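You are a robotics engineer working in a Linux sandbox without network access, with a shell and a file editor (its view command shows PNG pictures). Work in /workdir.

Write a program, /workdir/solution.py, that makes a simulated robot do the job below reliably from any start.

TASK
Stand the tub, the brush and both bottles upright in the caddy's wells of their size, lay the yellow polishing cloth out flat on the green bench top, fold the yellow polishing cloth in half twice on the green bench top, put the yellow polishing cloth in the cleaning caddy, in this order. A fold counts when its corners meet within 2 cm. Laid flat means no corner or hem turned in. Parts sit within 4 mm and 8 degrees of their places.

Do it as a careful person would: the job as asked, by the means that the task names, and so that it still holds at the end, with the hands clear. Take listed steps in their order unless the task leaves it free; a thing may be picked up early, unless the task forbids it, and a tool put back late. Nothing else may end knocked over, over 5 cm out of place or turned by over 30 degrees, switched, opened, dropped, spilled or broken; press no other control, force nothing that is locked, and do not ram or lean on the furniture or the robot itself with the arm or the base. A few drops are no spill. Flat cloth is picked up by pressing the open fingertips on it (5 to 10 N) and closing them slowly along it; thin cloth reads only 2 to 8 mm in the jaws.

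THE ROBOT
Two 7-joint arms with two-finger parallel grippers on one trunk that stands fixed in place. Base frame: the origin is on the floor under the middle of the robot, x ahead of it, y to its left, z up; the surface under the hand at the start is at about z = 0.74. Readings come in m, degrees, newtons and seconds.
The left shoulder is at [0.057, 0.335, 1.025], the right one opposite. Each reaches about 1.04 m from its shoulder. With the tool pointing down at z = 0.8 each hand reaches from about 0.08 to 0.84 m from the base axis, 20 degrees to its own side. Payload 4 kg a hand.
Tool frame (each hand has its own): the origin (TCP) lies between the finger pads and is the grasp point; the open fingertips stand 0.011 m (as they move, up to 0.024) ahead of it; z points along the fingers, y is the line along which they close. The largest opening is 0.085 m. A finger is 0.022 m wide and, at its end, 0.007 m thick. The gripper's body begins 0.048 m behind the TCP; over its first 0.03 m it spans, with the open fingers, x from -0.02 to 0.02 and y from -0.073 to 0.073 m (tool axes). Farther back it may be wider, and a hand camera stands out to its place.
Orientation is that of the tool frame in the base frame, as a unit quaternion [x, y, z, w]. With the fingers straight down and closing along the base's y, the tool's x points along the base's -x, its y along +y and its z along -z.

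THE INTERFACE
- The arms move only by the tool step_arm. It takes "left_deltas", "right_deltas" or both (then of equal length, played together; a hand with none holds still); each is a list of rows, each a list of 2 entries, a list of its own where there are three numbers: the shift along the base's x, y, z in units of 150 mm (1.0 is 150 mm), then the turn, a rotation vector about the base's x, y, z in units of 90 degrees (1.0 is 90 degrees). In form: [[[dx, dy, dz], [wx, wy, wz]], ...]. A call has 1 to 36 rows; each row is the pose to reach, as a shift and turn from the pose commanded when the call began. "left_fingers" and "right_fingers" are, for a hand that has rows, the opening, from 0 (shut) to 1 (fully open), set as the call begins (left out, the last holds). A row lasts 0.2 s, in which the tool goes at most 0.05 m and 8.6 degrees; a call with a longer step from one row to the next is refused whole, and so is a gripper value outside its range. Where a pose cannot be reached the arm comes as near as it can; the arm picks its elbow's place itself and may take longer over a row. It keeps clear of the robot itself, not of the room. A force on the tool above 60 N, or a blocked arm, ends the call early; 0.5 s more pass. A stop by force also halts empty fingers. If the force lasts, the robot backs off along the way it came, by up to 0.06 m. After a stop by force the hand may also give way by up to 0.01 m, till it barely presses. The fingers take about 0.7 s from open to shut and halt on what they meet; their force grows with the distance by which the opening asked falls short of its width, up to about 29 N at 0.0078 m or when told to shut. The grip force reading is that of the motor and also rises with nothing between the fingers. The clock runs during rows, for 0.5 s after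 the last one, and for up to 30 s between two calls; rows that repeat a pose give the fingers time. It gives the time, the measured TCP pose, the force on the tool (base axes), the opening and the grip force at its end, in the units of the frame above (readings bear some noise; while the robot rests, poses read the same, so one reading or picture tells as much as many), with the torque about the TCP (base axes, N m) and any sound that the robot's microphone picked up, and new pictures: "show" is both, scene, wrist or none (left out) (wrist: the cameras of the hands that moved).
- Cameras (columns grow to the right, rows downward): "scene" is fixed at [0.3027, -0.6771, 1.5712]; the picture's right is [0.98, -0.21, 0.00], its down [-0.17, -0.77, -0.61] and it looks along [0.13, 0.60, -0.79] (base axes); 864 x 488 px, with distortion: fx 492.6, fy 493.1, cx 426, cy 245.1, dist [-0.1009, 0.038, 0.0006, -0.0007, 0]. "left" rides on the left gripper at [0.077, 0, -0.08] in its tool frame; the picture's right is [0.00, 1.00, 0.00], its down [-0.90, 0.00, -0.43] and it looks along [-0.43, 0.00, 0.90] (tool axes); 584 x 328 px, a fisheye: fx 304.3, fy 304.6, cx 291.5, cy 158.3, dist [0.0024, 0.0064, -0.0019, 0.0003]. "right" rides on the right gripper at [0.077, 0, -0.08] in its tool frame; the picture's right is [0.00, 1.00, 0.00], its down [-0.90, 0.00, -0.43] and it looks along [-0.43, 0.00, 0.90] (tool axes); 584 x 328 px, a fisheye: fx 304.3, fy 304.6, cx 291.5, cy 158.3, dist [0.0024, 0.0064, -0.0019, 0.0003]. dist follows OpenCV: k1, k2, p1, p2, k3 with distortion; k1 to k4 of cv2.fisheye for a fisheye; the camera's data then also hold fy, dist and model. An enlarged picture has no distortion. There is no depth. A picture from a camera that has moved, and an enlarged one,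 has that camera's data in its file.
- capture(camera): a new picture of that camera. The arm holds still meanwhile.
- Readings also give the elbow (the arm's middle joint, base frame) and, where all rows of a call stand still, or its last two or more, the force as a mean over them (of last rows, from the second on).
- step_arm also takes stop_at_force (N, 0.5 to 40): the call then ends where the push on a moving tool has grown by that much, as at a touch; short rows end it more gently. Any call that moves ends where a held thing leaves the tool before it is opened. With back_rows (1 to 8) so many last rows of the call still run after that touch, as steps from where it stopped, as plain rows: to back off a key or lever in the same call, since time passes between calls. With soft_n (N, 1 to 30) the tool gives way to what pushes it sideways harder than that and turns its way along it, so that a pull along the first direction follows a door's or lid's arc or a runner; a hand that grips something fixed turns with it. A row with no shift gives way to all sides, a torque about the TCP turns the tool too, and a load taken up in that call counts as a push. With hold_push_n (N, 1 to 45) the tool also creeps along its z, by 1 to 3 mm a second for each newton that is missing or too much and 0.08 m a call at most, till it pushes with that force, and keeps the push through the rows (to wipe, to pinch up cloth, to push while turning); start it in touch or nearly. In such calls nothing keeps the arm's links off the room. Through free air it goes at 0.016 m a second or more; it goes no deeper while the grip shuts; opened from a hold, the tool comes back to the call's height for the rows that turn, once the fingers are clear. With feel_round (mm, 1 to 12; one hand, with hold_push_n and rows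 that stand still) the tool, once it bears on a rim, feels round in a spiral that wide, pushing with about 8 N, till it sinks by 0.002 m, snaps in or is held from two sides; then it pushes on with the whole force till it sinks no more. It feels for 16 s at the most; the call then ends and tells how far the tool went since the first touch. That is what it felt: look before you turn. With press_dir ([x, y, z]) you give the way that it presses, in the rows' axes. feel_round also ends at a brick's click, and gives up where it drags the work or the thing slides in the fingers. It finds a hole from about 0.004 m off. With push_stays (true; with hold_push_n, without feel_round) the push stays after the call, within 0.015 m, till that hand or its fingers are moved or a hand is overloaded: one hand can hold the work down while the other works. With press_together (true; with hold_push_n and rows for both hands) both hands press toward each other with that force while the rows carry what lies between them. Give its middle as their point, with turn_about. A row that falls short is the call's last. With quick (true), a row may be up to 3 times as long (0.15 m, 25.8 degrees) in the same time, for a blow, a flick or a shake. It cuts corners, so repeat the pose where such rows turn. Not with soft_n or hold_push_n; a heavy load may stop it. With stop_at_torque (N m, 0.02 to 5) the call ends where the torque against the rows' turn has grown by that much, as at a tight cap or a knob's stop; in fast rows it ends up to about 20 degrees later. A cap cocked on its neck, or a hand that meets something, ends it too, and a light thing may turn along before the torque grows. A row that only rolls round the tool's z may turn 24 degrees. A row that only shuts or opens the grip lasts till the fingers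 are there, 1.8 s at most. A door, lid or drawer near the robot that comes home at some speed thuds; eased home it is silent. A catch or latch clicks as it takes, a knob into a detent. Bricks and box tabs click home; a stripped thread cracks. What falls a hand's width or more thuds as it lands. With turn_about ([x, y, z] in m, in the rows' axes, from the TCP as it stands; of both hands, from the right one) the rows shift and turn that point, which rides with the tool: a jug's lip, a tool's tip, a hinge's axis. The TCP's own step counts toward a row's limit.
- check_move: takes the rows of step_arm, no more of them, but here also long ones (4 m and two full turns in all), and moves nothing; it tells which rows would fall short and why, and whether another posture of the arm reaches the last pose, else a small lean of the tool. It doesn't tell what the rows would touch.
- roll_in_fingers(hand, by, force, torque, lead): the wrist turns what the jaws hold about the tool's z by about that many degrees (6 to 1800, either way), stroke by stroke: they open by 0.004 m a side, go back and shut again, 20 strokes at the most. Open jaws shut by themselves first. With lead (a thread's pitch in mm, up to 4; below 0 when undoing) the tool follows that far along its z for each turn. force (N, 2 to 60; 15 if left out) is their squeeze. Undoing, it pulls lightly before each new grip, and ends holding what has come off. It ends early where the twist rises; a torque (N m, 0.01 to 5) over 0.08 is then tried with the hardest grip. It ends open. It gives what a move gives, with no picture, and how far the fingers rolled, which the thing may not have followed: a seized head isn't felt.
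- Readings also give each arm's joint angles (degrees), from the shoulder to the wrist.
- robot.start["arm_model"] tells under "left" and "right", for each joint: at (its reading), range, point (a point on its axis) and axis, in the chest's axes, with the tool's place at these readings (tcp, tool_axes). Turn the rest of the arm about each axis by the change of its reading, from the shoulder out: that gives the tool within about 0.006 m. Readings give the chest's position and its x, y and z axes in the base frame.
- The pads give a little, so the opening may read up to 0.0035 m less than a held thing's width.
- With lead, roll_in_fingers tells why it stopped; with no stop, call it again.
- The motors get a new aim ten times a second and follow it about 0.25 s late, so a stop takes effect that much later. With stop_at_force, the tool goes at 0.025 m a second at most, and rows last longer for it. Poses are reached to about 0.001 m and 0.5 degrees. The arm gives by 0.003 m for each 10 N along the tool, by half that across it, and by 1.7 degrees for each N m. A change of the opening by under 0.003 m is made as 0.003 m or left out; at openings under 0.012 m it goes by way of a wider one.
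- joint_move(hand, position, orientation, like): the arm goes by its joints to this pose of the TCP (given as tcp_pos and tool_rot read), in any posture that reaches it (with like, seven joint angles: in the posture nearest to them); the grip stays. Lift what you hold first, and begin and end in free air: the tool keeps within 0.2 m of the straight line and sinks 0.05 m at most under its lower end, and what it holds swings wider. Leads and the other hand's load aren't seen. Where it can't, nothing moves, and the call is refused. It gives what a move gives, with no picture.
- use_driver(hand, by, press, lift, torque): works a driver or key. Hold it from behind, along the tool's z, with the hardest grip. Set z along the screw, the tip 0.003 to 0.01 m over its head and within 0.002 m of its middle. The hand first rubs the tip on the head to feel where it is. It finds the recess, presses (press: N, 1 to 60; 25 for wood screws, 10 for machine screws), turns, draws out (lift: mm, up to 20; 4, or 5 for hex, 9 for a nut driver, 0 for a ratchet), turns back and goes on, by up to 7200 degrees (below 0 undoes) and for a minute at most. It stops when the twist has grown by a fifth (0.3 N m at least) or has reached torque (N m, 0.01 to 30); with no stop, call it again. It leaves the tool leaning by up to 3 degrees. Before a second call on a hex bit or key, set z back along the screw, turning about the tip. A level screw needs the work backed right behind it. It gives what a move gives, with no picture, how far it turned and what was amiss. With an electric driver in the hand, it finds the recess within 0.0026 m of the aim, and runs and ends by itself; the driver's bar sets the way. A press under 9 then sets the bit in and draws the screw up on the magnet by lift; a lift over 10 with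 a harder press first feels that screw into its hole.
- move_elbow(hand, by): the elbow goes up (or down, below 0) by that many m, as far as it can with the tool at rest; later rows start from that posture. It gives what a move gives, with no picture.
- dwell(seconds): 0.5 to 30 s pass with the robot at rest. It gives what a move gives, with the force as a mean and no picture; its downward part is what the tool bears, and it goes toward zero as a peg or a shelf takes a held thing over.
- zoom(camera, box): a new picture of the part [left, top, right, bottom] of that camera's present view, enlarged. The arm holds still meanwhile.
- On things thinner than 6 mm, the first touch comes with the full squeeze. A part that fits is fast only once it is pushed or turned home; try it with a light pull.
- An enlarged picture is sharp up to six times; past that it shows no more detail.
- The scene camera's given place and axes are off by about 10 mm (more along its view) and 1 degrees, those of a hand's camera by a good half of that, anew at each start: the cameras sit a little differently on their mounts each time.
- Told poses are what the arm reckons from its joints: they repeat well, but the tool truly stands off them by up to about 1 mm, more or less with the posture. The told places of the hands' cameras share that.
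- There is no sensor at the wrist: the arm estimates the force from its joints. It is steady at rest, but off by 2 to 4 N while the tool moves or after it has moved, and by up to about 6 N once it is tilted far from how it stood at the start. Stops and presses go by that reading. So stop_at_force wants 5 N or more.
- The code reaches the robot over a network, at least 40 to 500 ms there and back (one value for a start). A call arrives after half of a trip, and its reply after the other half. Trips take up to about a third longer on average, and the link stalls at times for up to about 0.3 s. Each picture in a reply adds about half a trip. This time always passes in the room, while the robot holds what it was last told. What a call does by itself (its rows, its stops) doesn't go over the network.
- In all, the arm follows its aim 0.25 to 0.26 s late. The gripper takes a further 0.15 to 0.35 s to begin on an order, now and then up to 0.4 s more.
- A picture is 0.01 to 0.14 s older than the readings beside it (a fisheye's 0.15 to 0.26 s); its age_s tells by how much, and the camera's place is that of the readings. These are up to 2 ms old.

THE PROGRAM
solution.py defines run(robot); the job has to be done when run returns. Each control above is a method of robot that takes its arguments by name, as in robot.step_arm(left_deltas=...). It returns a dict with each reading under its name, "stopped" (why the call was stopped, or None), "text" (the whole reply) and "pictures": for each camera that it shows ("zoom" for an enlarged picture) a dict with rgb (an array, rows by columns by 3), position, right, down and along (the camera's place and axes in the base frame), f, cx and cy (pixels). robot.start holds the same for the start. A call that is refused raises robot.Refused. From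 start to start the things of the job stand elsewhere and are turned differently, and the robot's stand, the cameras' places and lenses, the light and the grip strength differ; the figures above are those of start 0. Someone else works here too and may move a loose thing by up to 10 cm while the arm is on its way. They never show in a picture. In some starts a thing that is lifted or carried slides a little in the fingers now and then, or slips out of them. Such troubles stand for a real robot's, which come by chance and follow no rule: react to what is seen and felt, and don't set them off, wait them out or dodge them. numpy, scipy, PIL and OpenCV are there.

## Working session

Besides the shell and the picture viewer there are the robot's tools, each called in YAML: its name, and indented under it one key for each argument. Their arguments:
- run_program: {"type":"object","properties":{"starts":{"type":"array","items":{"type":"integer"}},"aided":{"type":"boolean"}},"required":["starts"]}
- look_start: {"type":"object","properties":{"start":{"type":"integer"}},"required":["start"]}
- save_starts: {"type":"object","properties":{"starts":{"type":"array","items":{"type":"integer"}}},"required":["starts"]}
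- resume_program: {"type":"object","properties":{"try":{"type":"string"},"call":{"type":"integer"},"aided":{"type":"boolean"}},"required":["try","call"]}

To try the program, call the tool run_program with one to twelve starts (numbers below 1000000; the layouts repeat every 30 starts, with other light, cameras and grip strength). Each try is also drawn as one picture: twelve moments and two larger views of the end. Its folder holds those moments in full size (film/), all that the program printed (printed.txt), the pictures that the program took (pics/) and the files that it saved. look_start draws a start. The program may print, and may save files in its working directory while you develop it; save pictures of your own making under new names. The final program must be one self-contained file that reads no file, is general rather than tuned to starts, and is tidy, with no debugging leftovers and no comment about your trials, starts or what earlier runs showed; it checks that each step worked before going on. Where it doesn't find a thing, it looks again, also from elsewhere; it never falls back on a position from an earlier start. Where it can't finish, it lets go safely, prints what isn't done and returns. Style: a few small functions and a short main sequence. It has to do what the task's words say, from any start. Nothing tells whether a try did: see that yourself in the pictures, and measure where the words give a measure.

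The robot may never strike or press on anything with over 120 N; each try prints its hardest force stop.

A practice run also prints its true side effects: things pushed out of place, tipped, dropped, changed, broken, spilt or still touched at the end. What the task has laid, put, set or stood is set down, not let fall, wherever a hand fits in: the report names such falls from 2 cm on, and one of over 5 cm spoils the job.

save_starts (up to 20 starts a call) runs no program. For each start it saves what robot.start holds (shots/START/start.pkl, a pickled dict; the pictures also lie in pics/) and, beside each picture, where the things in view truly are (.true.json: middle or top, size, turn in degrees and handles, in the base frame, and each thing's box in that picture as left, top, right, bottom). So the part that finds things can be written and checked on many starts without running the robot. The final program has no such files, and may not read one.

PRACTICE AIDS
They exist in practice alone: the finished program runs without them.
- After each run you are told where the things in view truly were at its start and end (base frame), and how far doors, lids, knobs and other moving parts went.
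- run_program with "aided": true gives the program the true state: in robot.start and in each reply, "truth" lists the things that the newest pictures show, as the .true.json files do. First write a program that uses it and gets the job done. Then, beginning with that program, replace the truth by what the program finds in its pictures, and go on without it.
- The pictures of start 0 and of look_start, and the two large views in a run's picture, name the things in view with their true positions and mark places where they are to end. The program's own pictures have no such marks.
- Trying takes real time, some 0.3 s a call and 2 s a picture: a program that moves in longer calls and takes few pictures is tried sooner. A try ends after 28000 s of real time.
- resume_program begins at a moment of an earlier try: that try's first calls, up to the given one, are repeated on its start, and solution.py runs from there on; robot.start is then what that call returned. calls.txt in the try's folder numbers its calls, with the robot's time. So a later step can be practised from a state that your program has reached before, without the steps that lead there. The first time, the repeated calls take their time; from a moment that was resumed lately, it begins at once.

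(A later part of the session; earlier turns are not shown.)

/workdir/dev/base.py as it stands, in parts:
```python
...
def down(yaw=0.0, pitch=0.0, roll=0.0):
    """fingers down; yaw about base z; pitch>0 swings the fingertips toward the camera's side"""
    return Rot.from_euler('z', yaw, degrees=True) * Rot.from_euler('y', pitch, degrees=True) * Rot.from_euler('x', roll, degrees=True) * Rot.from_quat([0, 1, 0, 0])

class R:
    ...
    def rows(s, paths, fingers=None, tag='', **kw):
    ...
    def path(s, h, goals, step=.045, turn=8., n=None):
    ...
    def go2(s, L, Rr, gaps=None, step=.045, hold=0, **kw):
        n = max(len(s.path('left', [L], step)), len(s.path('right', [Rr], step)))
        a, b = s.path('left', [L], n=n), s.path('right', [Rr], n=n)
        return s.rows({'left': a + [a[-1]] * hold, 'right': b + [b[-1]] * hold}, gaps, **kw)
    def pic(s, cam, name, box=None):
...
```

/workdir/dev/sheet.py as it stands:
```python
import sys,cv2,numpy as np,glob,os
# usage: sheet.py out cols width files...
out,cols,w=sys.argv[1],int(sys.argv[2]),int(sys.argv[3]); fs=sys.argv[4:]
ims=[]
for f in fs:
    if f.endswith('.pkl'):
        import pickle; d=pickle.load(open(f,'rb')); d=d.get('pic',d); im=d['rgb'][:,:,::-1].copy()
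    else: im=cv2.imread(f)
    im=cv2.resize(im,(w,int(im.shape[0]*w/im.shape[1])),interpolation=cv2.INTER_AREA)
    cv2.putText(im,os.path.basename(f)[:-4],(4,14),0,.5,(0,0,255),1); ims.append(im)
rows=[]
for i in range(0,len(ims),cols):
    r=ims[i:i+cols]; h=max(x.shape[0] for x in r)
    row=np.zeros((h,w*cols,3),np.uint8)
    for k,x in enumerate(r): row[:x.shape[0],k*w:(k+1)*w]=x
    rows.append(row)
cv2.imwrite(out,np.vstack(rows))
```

View /workdir/pics/v.png

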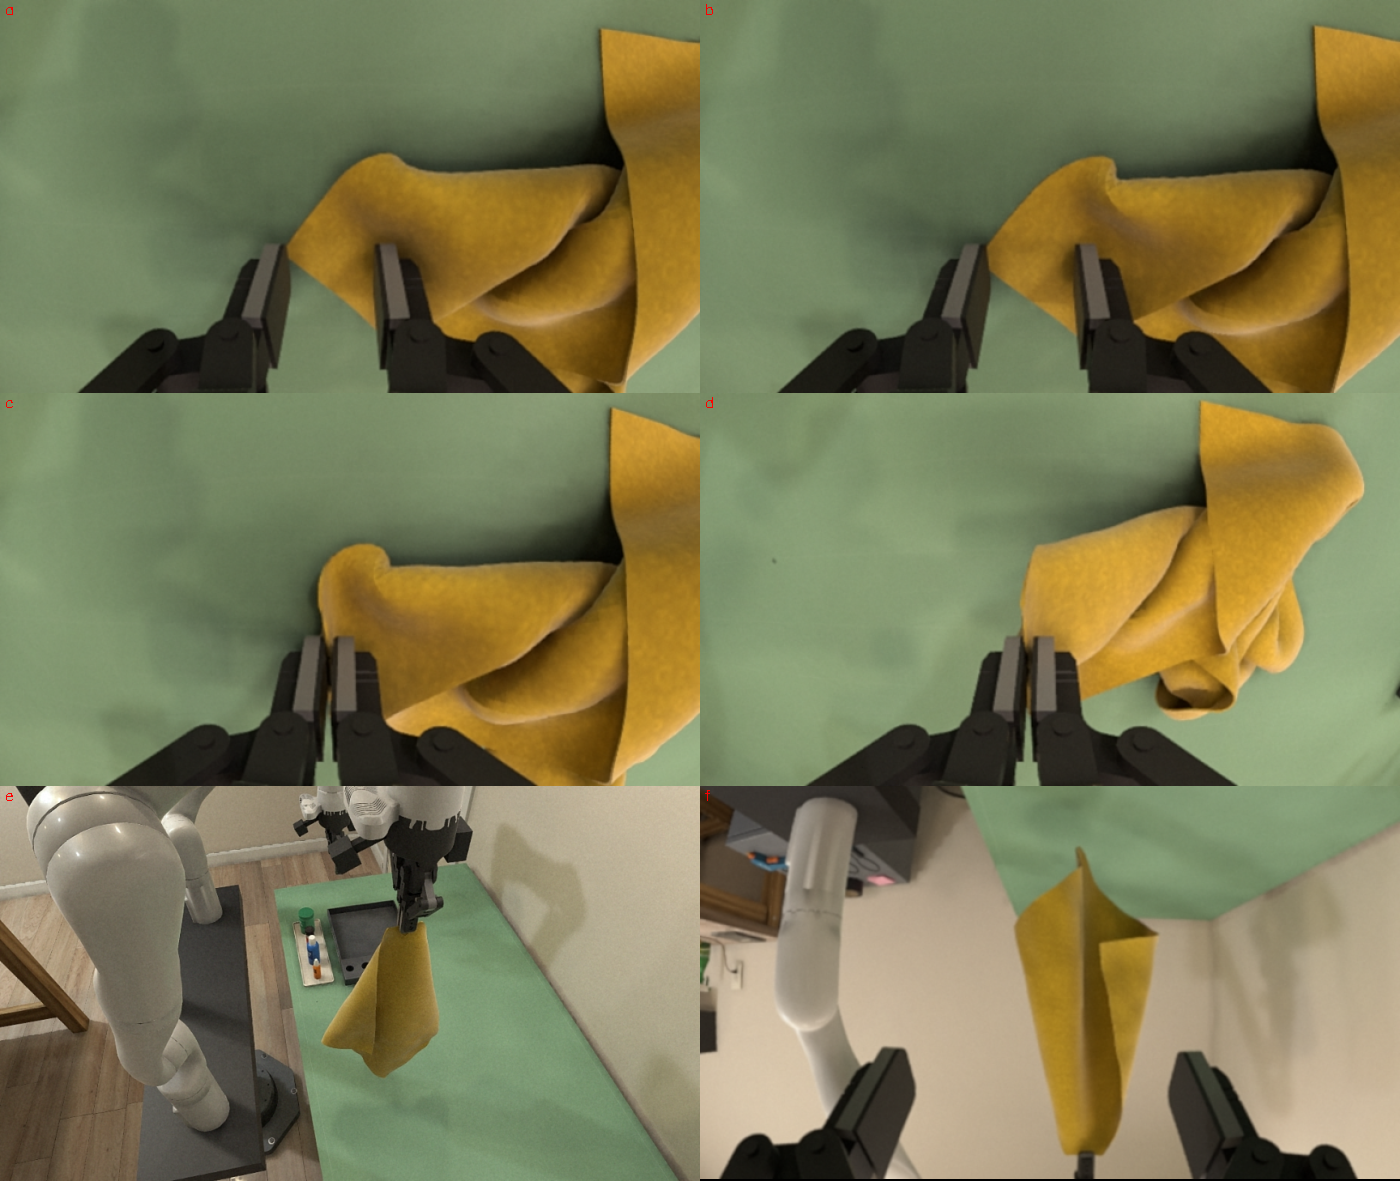

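```bash
cd /workdir; cat >> dev/base.py <<'EOF'

def cloth_truth(rep):
    for th in rep.get('truth') or []:
        if 'own_corners' in th: return th
def tilt(deg, azim=0.):
    """base-frame lean that swings downward fingers toward azimuth azim"""
    a = np.radians(azim); return Rot.from_rotvec(np.radians(deg) * np.array([np.sin(a), -np.cos(a), 0]))
def yaw_path(p0, p1, y0, y1, t0=0., t1=0., n=None, az=0.):
    p0, p1 = np.array(p0, float), np.array(p1, float)
    n = n or int(max(1, np.ceil(np.linalg.norm(p1 - p0) / .045), np.ceil(np.hypot(y1 - y0, t1 - t0) / 8)))
    return [(p0 + (p1 - p0) * i / n, tilt(t0 + (t1 - t0) * i / n, az) * down(y0 + (y1 - y0) * i / n)) for i in range(1, n + 1)]
EOF
cat > dev/e3.py <<'EOF'
def run(robot):
    r = R(robot)
    C = np.array(cloth_truth(robot.start)['own_corners']); ctr = np.array(cloth_truth(robot.start)['centre'])
    case = {0.5408: 'A', 0.4678: 'B', 0.5045: 'C'}[robot.start['left_tcp_pos'][0]]
    inward = {1: np.array([-.92, -.38, 0]), 2: np.array([.45, .89, 0]), 3: np.array([0, 1., 0])}
    (li, ly), (ri, ry) = {'A': ((1, 112), (2, -27)), 'B': ((2, -27), (3, -180)), 'C': ((1, 112), (3, -180))}[case]
    P = {'left': C[li] + inward[li] * .017, 'right': C[ri] + inward[ri] * .017}; Y = {'left': ly, 'right': ry}
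    H = ('right', 'left')
    for h in H:
        P[h][2] = .80
        print(h, robot.check_move(**{h + '_deltas': [[((P[h] - r.cmd[h][0]) / .15).tolist(), [0, 0, Y[h] / 90]]]})['text'])
        r.rows({h: yaw_path(r.cmd[h][0], P[h] + [0, 0, .08], 0, Y[h]) + yaw_path(P[h] + [0, 0, .08], P[h] - [0, 0, .028], Y[h], Y[h], n=4)}, {h: .03}, tag='over')
    r.pic('scene', 'a')
    for h in H: P[h][2] = .7635
    r.go2((P['left'], None), (P['right'], None), step=.004, hold=2, tag='press')
    r.go2((None, None), (None, None), gaps={'left': 0, 'right': 0}, hold=4, tag='shut')
    r.pic('left', 'b'); r.pic('right', 'c')
    yc = ctr[1] + .04; xn = ctr[0] - .16
    Q = {'left': np.array([xn + .25, yc + .11, 1.10]), 'right': np.array([xn + .25, yc - .11, 1.10])}
    Y2 = {'left': 90 if ly > 45 else 0, 'right': -180 if ry < -90 else 0}
    r.rows({h: yaw_path(P[h], P[h] + [0, 0, .15], Y[h], Y[h], n=5) + yaw_path(P[h] + [0, 0, .15], Q[h], Y[h], Y2[h], 0, 30, n=10) for h in H}, tag='lift')
    r.pic('scene', 'd')
    r.go2((Q['left'] + [0, .04, 0], None), (Q['right'] - [0, .04, 0], None), step=.005, stop_at_force=5, tag='stretch')
    r.pic('scene', 'e')
    Q = {h: r.cmd[h][0] for h in H}
    Q['left'] = Q['left'] - [0, .004, 0]; Q['right'] = Q['right'] + [0, .004, 0]
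    way = [(xn + .36, 1.09), (xn + .33, 1.02), (xn + .22, .92), (xn + .10, .82), (xn + .04, .785), (xn, .775)]
    pa = {h: r.path(h, [([x, Q[h][1], z], None) for x, z in way], step=.03) for h in H}
    r.rows(pa, tag='lay')
    r.pic('scene', 'f')
    r.go2((None, None), (None, None), gaps={'left': .04, 'right': .04}, hold=3, tag='open')
    r.go2((r.cmd['left'][0] + [-.04, .03, .15], None), (r.cmd['right'][0] + [-.04, -.03, .15], None), tag='up')
    r.pic('scene', 'g')
EOF
cat dev/base.py dev/e3.py > solution.py
```

```text
(no output)
```

run_program:
  starts: [3,5,6]
  aided: true

```text
start 3: the program crashed; ended at 7 s after 7 calls; force stops 0; side effects: polishing cloth is still touched; picture: runs/005_start3/film.png
truly, at the start (base frame, m): cleaning caddy middle [0.553, 0.17, 0.754], turned -91.0 degrees; green swab tub middle [0.357, 0.254, 0.78], turned -90.0 degrees; blue screen spray middle [0.357, 0.124, 0.792], turned -90.0 degrees; red keyboard brush middle [0.357, 0.186, 0.78], turned -90.0 degrees; orange dropper bottle middle [0.358, 0.066, 0.779], turned -90.0 degrees; yellow polishing cloth middle [0.495, -0.237, 0.759], its own corners [[0.562, -0.26, 0.741], [0.572, -0.166, 0.741], [0.405, -0.254, 0.741], [0.491, -0.363, 0.741]], 25% lying open; green bench top top [0.63, -0.255, 0.74], turned -90.0 degrees; cleaning caddy top [0.554, 0.204, 0.744], turned -91.0 degrees; bottle tray middle [0.357, 0.166, 0.744], turned -90.0 degrees
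truly, at the end (base frame, m): cleaning caddy middle [0.553, 0.17, 0.754], turned -91.0 degrees; green swab tub middle [0.357, 0.254, 0.78], turned -90.0 degrees; blue screen spray middle [0.357, 0.124, 0.792], turned -90.0 degrees; red keyboard brush middle [0.357, 0.186, 0.78], turned -90.0 degrees; orange dropper bottle middle [0.358, 0.066, 0.779], turned -90.0 degrees; yellow polishing cloth middle [0.494, -0.237, 0.757], its own corners [[0.562, -0.26, 0.741], [0.573, -0.166, 0.741], [0.417, -0.259, 0.741], [0.493, -0.358, 0.741]], 25% lying open; green bench top top [0.63, -0.255, 0.74], turned -90.0 degrees; cleaning caddy top [0.554, 0.204, 0.744], turned -91.0 degrees; bottle tray middle [0.357, 0.166, 0.744], turned -90.0 degrees
right every row is in reach
[   4.2s t=2.8] over stop=None 
      r: [0.4121, -0.2389, 0.7719] cmd [ 0.4127 -0.2389  0.772 ] F[-0.3, -1.0, 2.6] gap 0.0304 gf 0.1 q [14.5, 34.9, 0.4, 121.8, -0.8, 23.6, 139.5]
left left hand would fall short: row 1 (row 1: joint 6, 7 at its end (1 is at the shoulder); short by 0.403 m and 75.0 degrees; another posture of the arm reaches the last pose)
SHORT left [ 0.5564 -0.1725  0.772 ]
[  13.0s t=5.3] over stop=None 
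      l: [0.5453, 0.2092, 0.9649] cmd [0.5453 0.2092 0.9649] F[2.2, -1.8, 0.3] gap 0.0295 gf 0.1 q [50.3, 74.1, 116.9, 83.7, -75.4, 117.5, -175.6]
pic a (488, 864, 3) f 433.7 2.6s
   cloth [[0.562, -0.26, 0.741], [0.573, -0.166, 0.741], [0.417, -0.259, 0.741], [0.493, -0.358, 0.741]] {'centre': [0.494, -0.237, 0.757], 'top_z': 0.8, 'lies_open': 0.25}
SHORT left [0.549  0.082  0.8978]
Traceback (most recent call last):
  File "solution.py", line 91, in run
    r.go2((P['left'], None), (P['right'], None), step=.004, hold=2, tag='press')
    ~~~~~^^^^^^^^^^^^^^^^^^^^^^^^^^^^^^^^^^^^^^^^^^^^^^^^^^^^^^^^^^^^^^^^^^^^^^^
  File "solution.py", line 54, in go2
    return s.rows({'left': a + [a[-1]] * hold, 'right': b + [b[-1]] * hold}, gaps, **kw)
           ~~~~~~^^^^^^^^^^^^^^^^^^^^^^^^^^^^^^^^^^^^^^^^^^^^^^^^^^^^^^^^^^^^^^^^^^^^^^^
  File "solution.py", line 29, in rows
    s.last = s.robot.step_arm(**args)
             ~~~~~~~~~~~~~~~~^^^^^^^^
Refused: row 1 steps farther than a row can; nothing moved

start 5: the program crashed; ended at 11 s after 7 calls; force stops 0; side effects: polishing cloth is still touched; picture: runs/005_start5/film.png
truly, at the start (base frame, m): cleaning caddy middle [0.555, 0.17, 0.754], turned -90.0 degrees; green swab tub middle [0.361, 0.256, 0.78], turned -90.0 degrees; blue screen spray middle [0.361, 0.126, 0.792], turned -90.0 degrees; red keyboard brush middle [0.361, 0.188, 0.78], turned -90.0 degrees; orange dropper bottle middle [0.36, 0.068, 0.779], turned -90.0 degrees; yellow polishing cloth middle [0.495, -0.237, 0.759], its own corners [[0.562, -0.26, 0.741], [0.572, -0.166, 0.741], [0.405, -0.254, 0.741], [0.491, -0.363, 0.741]], 25% lying open; green bench top top [0.63, -0.255, 0.74], turned -90.0 degrees; cleaning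 caddy top [0.555, 0.204, 0.744], turned -90.0 degrees; bottle tray middle [0.361, 0.168, 0.744], turned -90.0 degrees
truly, at the end (base frame, m): cleaning caddy middle [0.555, 0.17, 0.754], turned -90.0 degrees; green swab tub middle [0.361, 0.256, 0.78], turned -90.0 degrees; blue screen spray middle [0.361, 0.126, 0.792], turned -90.0 degrees; red keyboard brush middle [0.361, 0.188, 0.78], turned -90.0 degrees; orange dropper bottle middle [0.36, 0.068, 0.779], turned -90.0 degrees; yellow polishing cloth middle [0.495, -0.237, 0.759], its own corners [[0.562, -0.26, 0.741], [0.572, -0.166, 0.741], [0.405, -0.254, 0.741], [0.489, -0.364, 0.741]], 25% lying open; green bench top top [0.63, -0.255, 0.74], turned -90.0 degrees; cleaning caddy top [0.555, 0.204, 0.744], turned -90.0 degrees; bottle tray middle [0.361, 0.168, 0.744], turned -90.0 degrees
right every row is in reach
[   7.4s t=6.2] over stop=None 
      r: [0.491, -0.3461, 0.772] cmd [ 0.491 -0.346  0.772] F[-0.3, -0.9, 1.3] gap 0.0304 gf 0.1 q [4.4, 39.7, 9.8, 109.1, -11.7, 32.5, 13.2]
left left hand would fall short: row 1 (row 1: joint 1 at its end (1 is at the shoulder); short by 0.299 m and 15.0 degrees; another posture of the arm reaches the last pose)
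SHORT left [ 0.4127 -0.2389  0.772 ]
[  16.7s t=9.0] over stop=None 
      l: [0.4422, 0.0336, 0.9567] cmd [0.4422 0.0336 0.9567] F[0.4, -0.8, -2.7] gap 0.0299 gf 0.0 q [175.3, -54.8, 93.8, 88.1, 54.6, 87.8, 111.2]
pic a (488, 864, 3) f 486.1 1.9s
   cloth [[0.562, -0.26, 0.741], [0.572, -0.166, 0.741], [0.405, -0.254, 0.741], [0.489, -0.364, 0.741]] {'centre': [0.495, -0.237, 0.759], 'top_z': 0.802, 'lies_open': 0.25}
SHORT left [ 0.4295 -0.0832  0.8739]
Traceback (most recent call last):
  File "solution.py", line 91, in run
    r.go2((P['left'], None), (P['right'], None), step=.004, hold=2, tag='press')
    ~~~~~^^^^^^^^^^^^^^^^^^^^^^^^^^^^^^^^^^^^^^^^^^^^^^^^^^^^^^^^^^^^^^^^^^^^^^^
  File "solution.py", line 54, in go2
    return s.rows({'left': a + [a[-1]] * hold, 'right': b + [b[-1]] * hold}, gaps, **kw)
           ~~~~~~^^^^^^^^^^^^^^^^^^^^^^^^^^^^^^^^^^^^^^^^^^^^^^^^^^^^^^^^^^^^^^^^^^^^^^^
  File "solution.py", line 29, in rows
    s.last = s.robot.step_arm(**args)
             ~~~~~~~~~~~~~~~~^^^^^^^^
Refused: row 1 steps farther than a row can; nothing moved

start 6: the program ran to its end; ended at 37 s after 18 calls; force stops 0; side effects: none; picture: runs/005_start6/film.png
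truly, at the start (base frame, m): cleaning caddy middle [0.549, 0.18, 0.754], turned -90.0 degrees; green swab tub middle [0.351, 0.28, 0.78], turned -88.0 degrees; blue screen spray middle [0.355, 0.15, 0.792], turned -88.0 degrees; red keyboard brush middle [0.353, 0.212, 0.78], turned -88.0 degrees; orange dropper bottle middle [0.357, 0.092, 0.779], turned -88.0 degrees; yellow polishing cloth middle [0.495, -0.237, 0.759], its own corners [[0.562, -0.26, 0.741], [0.572, -0.166, 0.741], [0.405, -0.254, 0.741], [0.491, -0.363, 0.741]], 25% lying open; green bench top top [0.63, -0.255, 0.74], turned -90.0 degrees; cleaning caddy top [0.549, 0.214, 0.744], turned -90.0 degrees; bottle tray middle [0.354, 0.192, 0.744], turned -88.0 degrees
truly, at the end (base frame, m): cleaning caddy middle [0.549, 0.18, 0.754], turned -90.0 degrees; green swab tub middle [0.351, 0.28, 0.78], turned -88.0 degrees; blue screen spray middle [0.355, 0.15, 0.792], turned -88.0 degrees; red keyboard brush middle [0.353, 0.212, 0.78], turned -88.0 degrees; orange dropper bottle middle [0.357, 0.092, 0.779], turned -88.0 degrees; yellow polishing cloth middle [0.5, -0.193, 0.753], its own corners [[0.65, -0.2, 0.741], [0.452, -0.035, 0.77], [0.594, -0.196, 0.741], [0.489, -0.355, 0.745]], 39% lying open; green bench top top [0.63, -0.255, 0.74], turned -90.0 degrees; cleaning caddy top [0.549, 0.214, 0.744], turned -90.0 degrees; bottle tray middle [0.354, 0.192, 0.744], turned -88.0 degrees
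 
      r: [0.5851, -0.3069, 1.0997] cmd [ 0.585 -0.307  1.1  ] F[0.4, 1.3, 1.9] gap 0.0029 gf 3.2 q [26.3, 9.2, 27.2, 94.9, -5.1, 47.2, 1.9] 
      l: [0.5849, -0.0864, 1.0999] cmd [ 0.585 -0.087  1.1  ] F[0.0, -0.2, -3.3] gap 0.0026 gf 20.1 q [32.9, 39.6, -36.3, 53.5, 48.6, 78.7, 26.8]
pic d (488, 864, 3) f 603.9 1.8s
   cloth [[0.636, -0.175, 0.851], [0.61, -0.093, 1.077], [0.596, -0.203, 0.855], [0.6, -0.312, 1.071]] {'centre': [0.601, -0.192, 0.983], 'top_z': 1.096, 'lies_open': 0.18}
[  89.5s t=25.7] stretch stop=None 
      l: [0.5849, -0.0466, 1.1008] cmd [ 0.585 -0.047  1.1  ] F[-0.7, 0.0, -3.3] gap 0.0026 gf 19.8 q [27.2, 35.1, -37.2, 61.6, 46.7, 74.5, 26.9] 
      r: [0.5852, -0.3465, 1.0994] cmd [ 0.585 -0.347  1.1  ] F[-0.1, 1.7, 0.5] gap 0.0029 gf 3.3 q [20.7, 9.1, 27.8, 95.1, -9.4, 47.4, 10.1]
pic e (488, 864, 3) f 603.9 2.2s
   cloth [[0.609, -0.177, 0.856], [0.61, -0.054, 1.077], [0.575, -0.193, 0.882], [0.6, -0.352, 1.07]] {'centre': [0.595, -0.189, 0.999], 'top_z': 1.096, 'lies_open': 0.23}
SHORT right [ 0.335 -0.343  0.775]
SHORT left [ 0.335 -0.051  0.775]
[ 116.1s t=30.7] lay stop=None 
      r: [0.4411, -0.3431, 0.8249] cmd [ 0.4411 -0.3431  0.8249] F[0.2, 1.2, 0.4] gap 0.0029 gf 3.5 q [-38.8, 35.9, -48.6, 145.1, -48.1, -33.4, 53.5] 
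      l: [0.4344, -0.0513, 0.8204] cmd [ 0.4344 -0.0513  0.8204] F[-0.4, 0.6, -2.6] gap 0.0026 gf 20.1 q [44.1, 42.1, -23.6, 106.5, 72.7, 43.5, -29.8]
pic f (488, 864, 3) f 603.9 1.7s
   cloth [[0.65, -0.201, 0.741], [0.459, -0.058, 0.797], [0.594, -0.196, 0.741], [0.455, -0.348, 0.796]] {'centre': [0.5, -0.192, 0.763], 'top_z': 0.822, 'lies_open': 0.37}
[ 123.4s t=33.2] open stop=None 
      l: [0.4344, -0.0511, 0.8202] cmd [ 0.4344 -0.0513  0.8204] F[-0.2, 0.6, -2.5] gap 0.0403 gf 0.2 q [44.0, 42.1, -23.6, 106.5, 72.7, 43.5, -29.8] 
      r: [0.4406, -0.3433, 0.8249] cmd [ 0.4411 -0.3431  0.8249] F[0.2, 1.4, 0.1] gap 0.0397 gf 0.1 q [-38.9, 35.8, -48.5, 145.2, -47.8, -33.4, 53.3]
[ 129.3s t=37.0] up stop=None 
      l: [0.3953, -0.0204, 0.9709] cmd [ 0.3944 -0.0213  0.9704] F[-0.1, 0.3, -0.7] gap 0.0403 gf 0.0 q [37.2, 23.1, -34.2, 105.5, 51.9, 55.2, -9.0] 
      r: [0.4001, -0.3735, 0.9758] cmd [ 0.4011 -0.3731  0.9749] F[-1.3, -1.1, 1.4] gap 0.0397 gf 0.1 q [-3.8, -7.7, 8.7, 136.8, -14.3, 21.9, 24.7]
pic g (488, 864, 3) f 603.9 2.1s
   cloth [[0.65, -0.2, 0.741], [0.452, -0.035, 0.77], [0.594, -0.196, 0.741], [0.489, -0.355, 0.745]] {'centre': [0.5, -0.193, 0.753], 'top_z': 0.794, 'lies_open': 0.39}
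```

```bash
cd /workdir/runs/; stat -c '%y %n' 005_start*/solution.py 005_start*/printed.txt 005_start*/film.png; cd 005_start6; head -24 printed.txt | cut -c1-220; python3 ../../dev/sheet.py /workdir/pics/v.png 2 760 a.pkl b.pkl d.pkl e.pkl f.pkl g.pkl
```

```text
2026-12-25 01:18:26.988167448 +0000 005_start3/solution.py
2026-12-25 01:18:21.735825066 +0000 005_start5/solution.py
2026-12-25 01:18:25.747513867 +0000 005_start6/solution.py
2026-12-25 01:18:49.674125043 +0000 005_start3/printed.txt
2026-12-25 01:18:47.378125146 +0000 005_start5/printed.txt
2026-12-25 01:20:38.097072352 +0000 005_start6/printed.txt
1970-01-01 00:00:00.000000000 +0000 005_start3/film.png
1970-01-01 00:00:00.000000000 +0000 005_start5/film.png
1970-01-01 00:00:00.000000000 +0000 005_start6/film.png
right every row is in reach
[   8.7s t=6.2] over stop=None 
      r: [0.4911, -0.3458, 0.772] cmd [ 0.491 -0.346  0.772] F[3.2, -0.2, 1.3] gap 0.0304 gf 0.0 q [11.4, 40.4, 20.1, 109.6, -23.6, 34.0, 24.1]
left every row is in reach
[  24.8s t=10.8] over stop=None 
      l: [0.5569, -0.1719, 0.772] cmd [ 0.5564 -0.1725  0.772 ] F[-1.0, 1.7, -0.4] gap 0.0304 gf 0.0 q [37.5, 75.9, -37.9, 30.0, 37.1, 80.3, 12.2]
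pic a (488, 864, 3) f 603.9 1.8s
   cloth [[0.562, -0.26, 0.741], [0.575, -0.168, 0.741], [0.404, -0.254, 0.741], [0.489, -0.363, 0.741]] {'centre': [0.496, -0.237, 0.758], 'top_z': 0.802, 'lies_open': 0.25}
[  32.2s t=12.6] press stop=None 
      l: [0.5569, -0.1728, 0.7663] cmd [ 0.5564 -0.1725  0.7635] F[-2.9, 0.9, 3.1] gap 0.0304 gf 0.2 q [37.5, 76.3, -37.8, 30.1, 37.0, 79.6, 12.2] 
      r: [0.4908, -0.3457, 0.7651] cmd [ 0.491  -0.346   0.7635] F[0.7, 3.0, 6.0] gap 0.0304 gf 0.3 q [10.9, 41.2, 19.4, 109.8, -24.0, 32.9, 24.6]
[  55.9s t=19.1] shut stop=None 
      l: [0.5575, -0.1733, 0.7671] cmd [ 0.5564 -0.1725  0.7635] F[-1.9, 2.0, 3.3] gap 0.0029 gf 19.4 q [37.5, 76.0, -37.7, 30.6, 37.1, 79.1, 11.9] 
      r: [0.4913, -0.3452, 0.7656] cmd [ 0.491  -0.346   0.7635] F[1.7, 1.4, 6.0] gap 0.0029 gf 3.6 q [11.4, 41.2, 19.7, 109.9, -23.8, 32.8, 24.1]
pic b (328, 584, 3) f 304.3 2.8s
   cloth [[0.563, -0.26, 0.741], [0.572, -0.176, 0.741], [0.401, -0.256, 0.741], [0.49, -0.35, 0.74]] {'centre': [0.498, -0.237, 0.756], 'top_z': 0.798, 'lies_open': 0.27}
pic c (328, 584, 3) f 304.3 2.2s
   cloth [[0.563, -0.26, 0.741], [0.572, -0.176, 0.741], [0.401, -0.256, 0.741], [0.49, -0.35, 0.74]] {'centre': [0.498, -0.237, 0.756], 'top_z': 0.798, 'lies_open': 0.27}
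[  78.6s t=23.3] lift stop=None 
      r: [0.5851, -0.3069, 1.0997] cmd [ 0.585 -0.307  1.1  ] F[0.4, 1.3, 1.9] gap 0.0029 gf 3.2 q [26.3, 9.2, 27.2, 94.9, -5.1, 47.2, 1.9] 
      l: [0.5849, -0.0864, 1.0999] cmd [ 0.585 -0.087  1.1  ] F[0.0, -0.2, -3.3] gap 0.0026 gf 20.1 q [32.9, 39.6, -36.3, 53.5, 48.6, 78.7, 26.8]
pic d (488, 864, 3) f 603.9 1.8s
   cloth [[0.636, -0.175, 0.851], [0.61, -0.093, 1.077], [0.596, -0.203, 0.855], [0.6, -0.312, 1.071]] {'centre': [0.601, -0.192, 0.983], 'top_z': 1.096, 'lies_open': 0.18}
[  89.5s t=25.7] stretch stop=None 
```

View /workdir/pics/v.png

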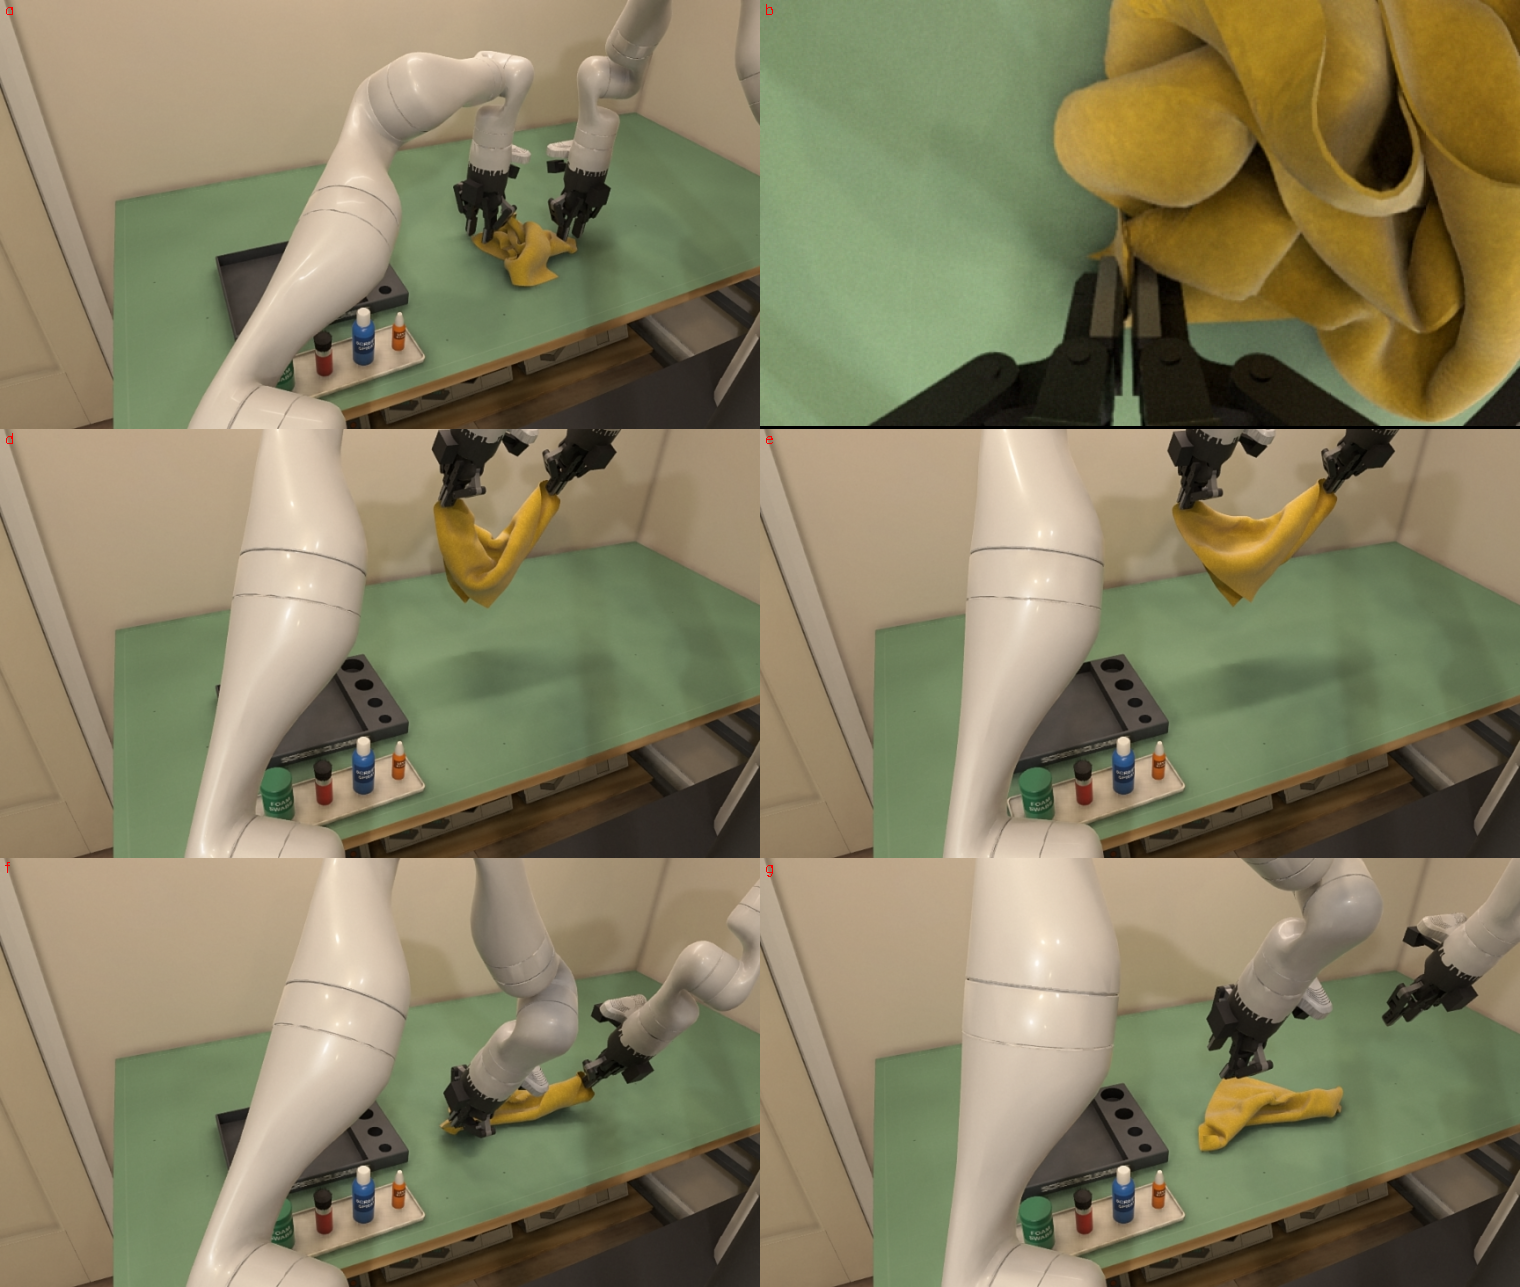

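```bash
cd /workdir; python3 -c "
import pickle,json
for s in range(30):
    d=pickle.load(open(f'shots/{s}/start.pkl','rb'))
    T={}
    for c in ['scene','left','right']:
        for t in json.load(open(f'shots/{s}/pics/000_{c}.true.json'))['things']:
            T[t['name']+('_top' if 'top' in t else '')]=t
    print(s,[round(x) for x in d['left_joint angles']],[round(x) for x in d['right_joint angles']],[round(x,2) for x in d['left_tcp_pos']+d['right_tcp_pos']],d['left_tool_rot'][:1],T['green bench top_top']['top'][:2],T['cleaning caddy']['centre'][:2],T['cleaning caddy']['yaw'], round(d['pictures']['left']['f']),round(d['pictures']['right']['f']), d['pictures']['left']['rgb'].shape[:2])
"
```

```text
0 [-30, 40, -75, 90, 39, 80, 132] [1, 32, -34, 80, 18, 74, 144] [0.49, 0.24, 0.99, 0.52, -0.15, 0.99] [-0.001] [0.63, -0.355] [0.538, 0.09] -91.0 304 304 (328, 584)
1 [-36, 36, -65, 88, 33, 77, 148] [7, 21, -32, 80, 11, 82, 141] [0.51, 0.31, 1.0, 0.44, -0.12, 1.07] [0.0] [0.53, -0.305] [0.447, 0.107] -92.0 304 304 (328, 584)
2 [139, -48, 84, 92, 48, 93, 125] [3, 33, -37, 71, 19, 82, 142] [0.47, 0.26, 1.02, 0.53, -0.13, 1.03] [-0.001] [0.58, -0.305] [0.489, 0.108] -89.0 304 304 (328, 584)
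3 [30, 38, 68, 82, -35, 84, -142] [36, 17, -9, 87, 3, 76, 135] [0.54, 0.39, 1.01, 0.37, -0.04, 1.04] [0.0] [0.63, -0.255] [0.553, 0.17] -91.0 304 304 (328, 584)
4 [-8, 29, -42, 81, 20, 78, 146] [-16, 17, -50, 87, 13, 82, 145] [0.51, 0.19, 1.02, 0.42, -0.18, 1.08] [0.0] [0.53, -0.355] [0.44, 0.063] -92.0 304 304 (328, 584)
5 [136, -48, 82, 94, 47, 93, 126] [4, 33, -33, 78, 18, 74, 143] [0.47, 0.28, 1.03, 0.53, -0.13, 0.98] [0.0] [0.63, -0.255] [0.555, 0.17] -90.0 304 304 (328, 584)
6 [-48, 45, -85, 84, 44, 90, 146] [21, 23, -17, 80, 7, 78, 142] [0.5, 0.37, 1.03, 0.45, -0.08, 1.04] [0.0] [0.63, -0.255] [0.549, 0.18] -90.0 304 304 (328, 584)
7 [13, 16, 32, 86, -8, 80, -161] [38, 18, -7, 89, 2, 73, 135] [0.47, 0.41, 1.06, 0.37, -0.04, 1.02] [0.001] [0.53, -0.255] [0.44, 0.168] -88.0 304 304 (328, 584)
8 [134, -48, 80, 96, 47, 93, 126] [6, 32, -30, 74, 16, 78, 144] [0.46, 0.29, 1.02, 0.53, -0.13, 1.01] [0.0] [0.68, -0.255] [0.6, 0.162] -90.0 304 304 (328, 584)
9 [-23, 17, -38, 89, 10, 78, 164] [35, 16, -9, 85, 2, 79, 136] [0.46, 0.29, 1.06, 0.37, -0.05, 1.06] [0.0] [0.58, -0.255] [0.502, 0.157] -88.0 304 304 (328, 584)
10 [10, 13, 42, 88, -8, 82, -148] [46, 23, 0, 88, 0, 69, 134] [0.42, 0.48, 1.08, 0.38, 0.0, 0.99] [-0.002] [0.53, -0.205] [0.437, 0.266] -90.0 304 304 (328, 584)
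11 [-41, 15, -54, 89, 12, 82, 166] [35, 16, -9, 80, 2, 84, 136] [0.43, 0.32, 1.08, 0.37, -0.05, 1.09] [0.0] [0.63, -0.205] [0.555, 0.22] -90.0 304 304 (328, 584)
12 [-53, 34, -90, 90, 34, 90, 143] [35, 16, -9, 89, 3, 74, 136] [0.44, 0.33, 1.07, 0.37, -0.05, 1.03] [0.0] [0.53, -0.255] [0.443, 0.207] -91.0 304 304 (328, 584)
13 [5, 32, 27, 76, -14, 75, -158] [16, 21, -22, 76, 8, 84, 143] [0.57, 0.42, 0.99, 0.45, -0.1, 1.08] [0.0] [0.58, -0.255] [0.495, 0.158] -91.0 304 304 (328, 584)
14 [-7, 18, -42, 88, 12, 79, 144] [1, 20, -38, 81, 12, 83, 141] [0.43, 0.17, 1.06, 0.44, -0.13, 1.07] [0.0] [0.53, -0.355] [0.444, 0.074] -91.0 304 304 (328, 584)
15 [-15, 26, -41, 89, 18, 72, 151] [8, 32, -30, 70, 16, 81, 144] [0.49, 0.23, 1.0, 0.53, -0.12, 1.03] [0.0] [0.58, -0.305] [0.499, 0.114] -90.0 304 304 (328, 584)
16 [-38, 36, -69, 91, 34, 77, 145] [20, 24, -20, 80, 8, 77, 140] [0.49, 0.31, 0.99, 0.45, -0.08, 1.03] [0.0] [0.53, -0.255] [0.449, 0.189] -92.0 304 304 (328, 584)
17 [41, 26, 67, 88, -24, 82, -154] [16, 23, -25, 76, 10, 82, 140] [0.49, 0.35, 1.05, 0.45, -0.08, 1.06] [0.0] [0.63, -0.205] [0.543, 0.221] -87.0 304 304 (328, 584)
18 [27, 22, 52, 81, -17, 86, -156] [39, 17, -6, 85, 2, 78, 135] [0.5, 0.38, 1.08, 0.37, -0.03, 1.05] [0.0] [0.58, -0.255] [0.495, 0.184] -93.0 304 304 (328, 584)
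19 [-10, 22, -31, 89, 12, 72, 157] [10, 22, -30, 79, 11, 82, 141] [0.49, 0.24, 1.01, 0.45, -0.11, 1.06] [0.0] [0.63, -0.305] [0.545, 0.138] -92.0 304 304 (328, 584)
20 [-41, 30, -72, 93, 29, 78, 145] [-1, 32, -40, 74, 20, 81, 142] [0.46, 0.29, 1.02, 0.52, -0.14, 1.02] [0.0] [0.58, -0.255] [0.499, 0.206] -90.0 304 304 (328, 584)
21 [-48, 38, -90, 92, 38, 88, 137] [1, 21, -40, 81, 13, 83, 140] [0.45, 0.31, 1.04, 0.44, -0.13, 1.07] [-0.001] [0.63, -0.305] [0.541, 0.121] -92.0 304 304 (328, 584)
22 [14, 20, 35, 82, -12, 81, -158] [24, 24, -15, 76, 6, 81, 141] [0.5, 0.41, 1.06, 0.45, -0.07, 1.05] [0.0] [0.53, -0.255] [0.454, 0.161] -90.0 304 304 (328, 584)
23 [17, 17, 35, 95, -10, 72, -160] [45, 23, -2, 87, 1, 69, 133] [0.46, 0.4, 1.02, 0.38, 0.0, 0.99] [-0.001] [0.58, -0.155] [0.505, 0.27] -90.0 304 304 (328, 584)
24 [-6, 20, -27, 79, 9, 83, 159] [0, 19, -36, 86, 11, 79, 143] [0.49, 0.23, 1.07, 0.44, -0.15, 1.06] [0.001] [0.63, -0.355] [0.54, 0.059] -89.0 304 304 (328, 584)
25 [-19, 24, -47, 82, 18, 82, 152] [-4, 31, -41, 76, 20, 80, 144] [0.49, 0.24, 1.06, 0.52, -0.16, 1.02] [0.0] [0.58, -0.355] [0.496, 0.08] -89.0 304 304 (328, 584)
26 [-21, 32, -54, 90, 26, 72, 142] [-10, 32, -47, 81, 23, 77, 142] [0.49, 0.23, 0.98, 0.51, -0.18, 1.01] [0.001] [0.63, -0.305] [0.549, 0.141] -89.0 304 304 (328, 584)
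27 [-12, 12, -39, 89, 8, 82, 153] [11, 22, -29, 77, 10, 84, 141] [0.41, 0.2, 1.08, 0.45, -0.1, 1.08] [0.003] [0.53, -0.305] [0.45, 0.105] -90.0 304 304 (328, 584)
28 [31, 23, 61, 80, -20, 88, -152] [0, 33, -36, 80, 20, 74, 142] [0.49, 0.39, 1.09, 0.52, -0.15, 0.98] [0.0] [0.63, -0.255] [0.546, 0.179] -88.0 304 304 (328, 584)
29 [2, 34, 44, 72, -23, 83, -141] [39, 16, -5, 81, 2, 83, 136] [0.54, 0.52, 1.02, 0.37, -0.04, 1.08] [-0.001] [0.63, -0.205] [0.545, 0.229] -92.0 304 304 (328, 584)
```

```bash
cd /workdir; cat > dev/base.py <<'EOF'
import time, pickle, os
import numpy as np, cv2
from scipy.spatial.transform import Rotation as Rot
np.set_printoptions(precision=4, suppress=True, linewidth=200)
HANDS = ('left', 'right')
SHOULDER = {'left': np.array([.057, .335, 1.025]), 'right': np.array([.057, -.335, 1.025])}

def rotation(pose):
    return Rot.from_rotvec(np.radians([pose[5], -pose[4], 0])) * Rot.from_euler('xz', [180, pose[3]], degrees=True)
def pose(p, heading=0., lean=(0, 0)):
    return np.array([*p, heading, *lean], float)
def wrist_span(h, q):
    return np.linalg.norm(q[:3] - .3095 * rotation(q).apply([0, 0, 1]) - SHOULDER[h])
def reachable(h, q, along=None):
    if along is None: along = (q[:2] - SHOULDER[h][:2]) / np.linalg.norm(q[:2] - SHOULDER[h][:2])
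    for a in sorted(np.arange(-45, 45.1, .5), key=abs):
        t = q + np.r_[0, 0, 0, 0, a * np.asarray(along)]
        if .27 <= wrist_span(h, t) <= .712: return t
    return q

class R:
    def __init__(s, robot):
        s.robot = robot; s.last = robot.start; s.cmd = {h: np.zeros(6) for h in HANDS}; s.t0 = time.time(); s.n = 0
        for h in HANDS: s.sync(h)
    def sync(s, h):
        r = Rot.from_quat(s.last[h + '_tool_rot']); z = r.apply([0, 0, 1]); n = np.hypot(*z[:2])
        lean = z[:2] / max(n, 1e-9) * np.degrees(np.arctan2(n, -z[2]))
        x = (Rot.from_rotvec(np.radians([lean[1], -lean[0], 0])).inv() * r).apply([1, 0, 0])
        hd = np.degrees(np.arctan2(x[1], x[0])); hd = s.cmd[h][3] + (hd - s.cmd[h][3] + 180) % 360 - 180
        s.cmd[h] = pose(s.last[h + '_tcp_pos'], hd, lean)
    def log(s, tag, hands=HANDS):
        r = s.last
        print(f"[{time.time()-s.t0:6.1f}s t={r.get('t')}] {tag} stop={r.get('stopped')}", *[f"\n      {h[0]}: {r[h+'_tcp_pos']} cmd {s.cmd[h]} F{r[h+'_wrist_force']} gap {r[h+'_finger_gap']} gf {r[h+'_gripper_force']} q {[round(v) for v in r[h+'_joint angles']]}" for h in hands if h + '_tcp_pos' in r], flush=True)
    def home(s, h, q):
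        s.last = s.robot.joint_move(hand=h, position=q[:3].tolist(), orientation=rotation(q).as_quat().tolist(), like=[0, 25, 0, 95, 0, 55, 0])
        s.cmd[h] = q.copy(); s.log('home', [h])
    def move(s, ways, gaps=None, step=.045, hold=0, tag='', **kw):
        """ways: hand -> list of waypoints (equal count)"""
        ways = {h: np.vstack([s.cmd[h], w]) for h, w in ways.items()}
        rows = {h: [] for h in ways}
        for k in range(len(next(iter(ways.values()))) - 1):
            n = max(max(np.linalg.norm(w[k+1, :3] - w[k, :3]) / step, np.linalg.norm(w[k+1, 3:] - w[k, 3:]) / 7, 1) for w in ways.values())
            for h, w in ways.items(): rows[h] += [reachable(h, q) for q in np.linspace(w[k], w[k+1], int(np.ceil(n)) + 1)[1:]]
        for h in rows: rows[h] += [rows[h][-1]] * hold
        for a in range(0, len(next(iter(rows.values()))), 36):
            args = dict(kw)
            for h, p in rows.items():
                q0 = s.cmd[h]; p = p[a:a + 36]
                args[h + '_deltas'] = [[((q[:3] - q0[:3]) / .15).tolist(), ((rotation(q) * rotation(q0).inv()).as_rotvec() / (np.pi / 2)).tolist()] for q in p]
                if gaps and h in gaps: args[h + '_fingers'] = float(np.clip(gaps[h] / .085, 0, 1))
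                s.cmd[h] = p[-1].copy()
            s.last = s.robot.step_arm(**args)
            extra = [l for l in s.last['text'].split('\n') if not l.startswith(('left_', 'right_', 'chest', 't:', 'left joints', 'right joints'))]
            if extra: print('   TEXT', extra)
            for h in rows:
                if s.last['stopped'] or 'hold_push_n' in kw: s.sync(h)
                elif np.linalg.norm(s.cmd[h][:3] - s.last[h + '_tcp_pos']) > .008: print('SHORT', h, s.cmd[h]); s.sync(h)
            if s.last['stopped']: break
        s.log(tag, list(rows))
        return s.last
    def shift(s, hands, d, **kw):
        d = np.r_[d, np.zeros(6 - len(d))]
        return s.move({h: s.cmd[h] + d for h in hands}, **kw)
    def pic(s, cam, name, box=None):
        r = s.robot.capture(camera=cam) if box is None else s.robot.zoom(camera=cam, box=[int(v) for v in box])
        p = r['pictures']['zoom' if box is not None else cam]
        pickle.dump({'pic': p, 'truth': r.get('truth'), 'state': {k: v for k, v in s.last.items() if k != 'pictures'}}, open(name + '.pkl', 'wb'))
        th = cloth_truth(r)
        print('pic', name, th and (th['own_corners'], {k: v for k, v in th.items() if k not in ('name', 'box', 'own_corners', 'corners')}), flush=True)
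        s.cloth = th
        return p

def cloth_truth(rep):
    for th in rep.get('truth') or []:
        if 'own_corners' in th: return th
def unit(deg): return np.array([np.cos(np.radians(deg)), np.sin(np.radians(deg))])
def look_pose(x, y, z=1.27): return pose([x - .035, y, z - .105], 0, (25.5, 0))
PARK = pose([.42, .30, 1.02])
def pinch(r, spots, gap=.03, push=7):
    """spots: hand -> (xy, heading)"""
    q = {h: reachable(h, pose([*xy, .769], hd), unit(hd)) for h, (xy, hd) in spots.items()}
    for h in q:
        z = rotation(q[h]).apply([0, 0, 1]); q[h][:2] -= z[:2] * .024
    up = np.array([0, 0, 1, 0, 0, 0.])
    r.move({h: [q[h] + .12 * up, q[h] + .02 * up, q[h]] for h in q}, {h: gap for h in q}, tag='over')
    r.shift(q, [0], hold=3, hold_push_n=push, tag='press')
    r.shift(q, [0], gaps={h: 0 for h in q}, hold_push_n=push, tag='shut')
EOF
cat > dev/e4.py <<'EOF'
def run(robot):
    r = R(robot)
    C = np.array(cloth_truth(robot.start)['own_corners']); ctr = np.array(cloth_truth(robot.start)['centre'])
    case = {0.5408: 0, 0.4678: 1, 0.5045: 2, 0.4728: 3, 0.4598: 4, 0.4597: 5}[robot.start['left_tcp_pos'][0]]
    r.home('left', PARK); r.home('right', look_pose(ctr[0], ctr[1]))
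    inward = {1: np.array([-.92, -.38]), 2: np.array([.45, .89]), 3: np.array([0, 1.])}
    (li, ly), (ri, ry) = ((1, 112 - 180), (2, 153)) if case < 4 else ((2, -27), (3, 0))
    if case < 4: ly = [-68, -68, -68, -68][case]; ry = -27
    pinch(r, {'left': (C[li, :2] + inward[li] * .017, ly), 'right': (C[ri, :2] + inward[ri] * .017, ry)})
    r.pic('scene', 'a')
    yc = ctr[1] + .04; xn = max(.33, ctr[0] - .16)
    Y2 = [(0, 0), (-90, -90), (-180, 0), (-90, 90), (0, 0), (-90, 90)][case]
    Y2 = dict(zip(HANDS, Y2)); S = {'left': 1, 'right': -1}
    r.move({h: [r.cmd[h] + [0, 0, .12, 0, 0, 0], pose([xn + .2, yc + S[h] * .115, 1.10], Y2[h], (15, 0))] for h in HANDS}, step=.035, tag='lift')
    r.pic('scene', 'd')
    r.move({h: r.cmd[h] + [0, S[h] * .035, 0, 0, 0, 0] for h in HANDS}, step=.005, stop_at_force=5, tag='stretch')
    r.pic('scene', 'e')
    Yy = {h: r.cmd[h][1] - S[h] * .003 for h in HANDS}
    way = [(xn + .36, 1.09, 30), (xn + .33, 1.02, 30), (xn + .22, .92, 20), (xn + .10, .82, 10), (xn + .04, .785, 0), (xn, .775, 0)]
    r.move({h: [pose([x, Yy[h], z], Y2[h], (t, 0)) for x, z, t in way] for h in HANDS}, step=.03, tag='lay')
    r.pic('scene', 'f')
    r.shift(HANDS, [0], gaps={'left': .04, 'right': .04}, tag='open')
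    r.shift(HANDS, [0, 0, .15], tag='up')
    r.move({'left': PARK, 'right': look_pose(xn + .12, yc)})
    r.pic('right', 'g')
EOF
cat dev/base.py dev/e4.py > solution.py
```

```text
(no output)
```

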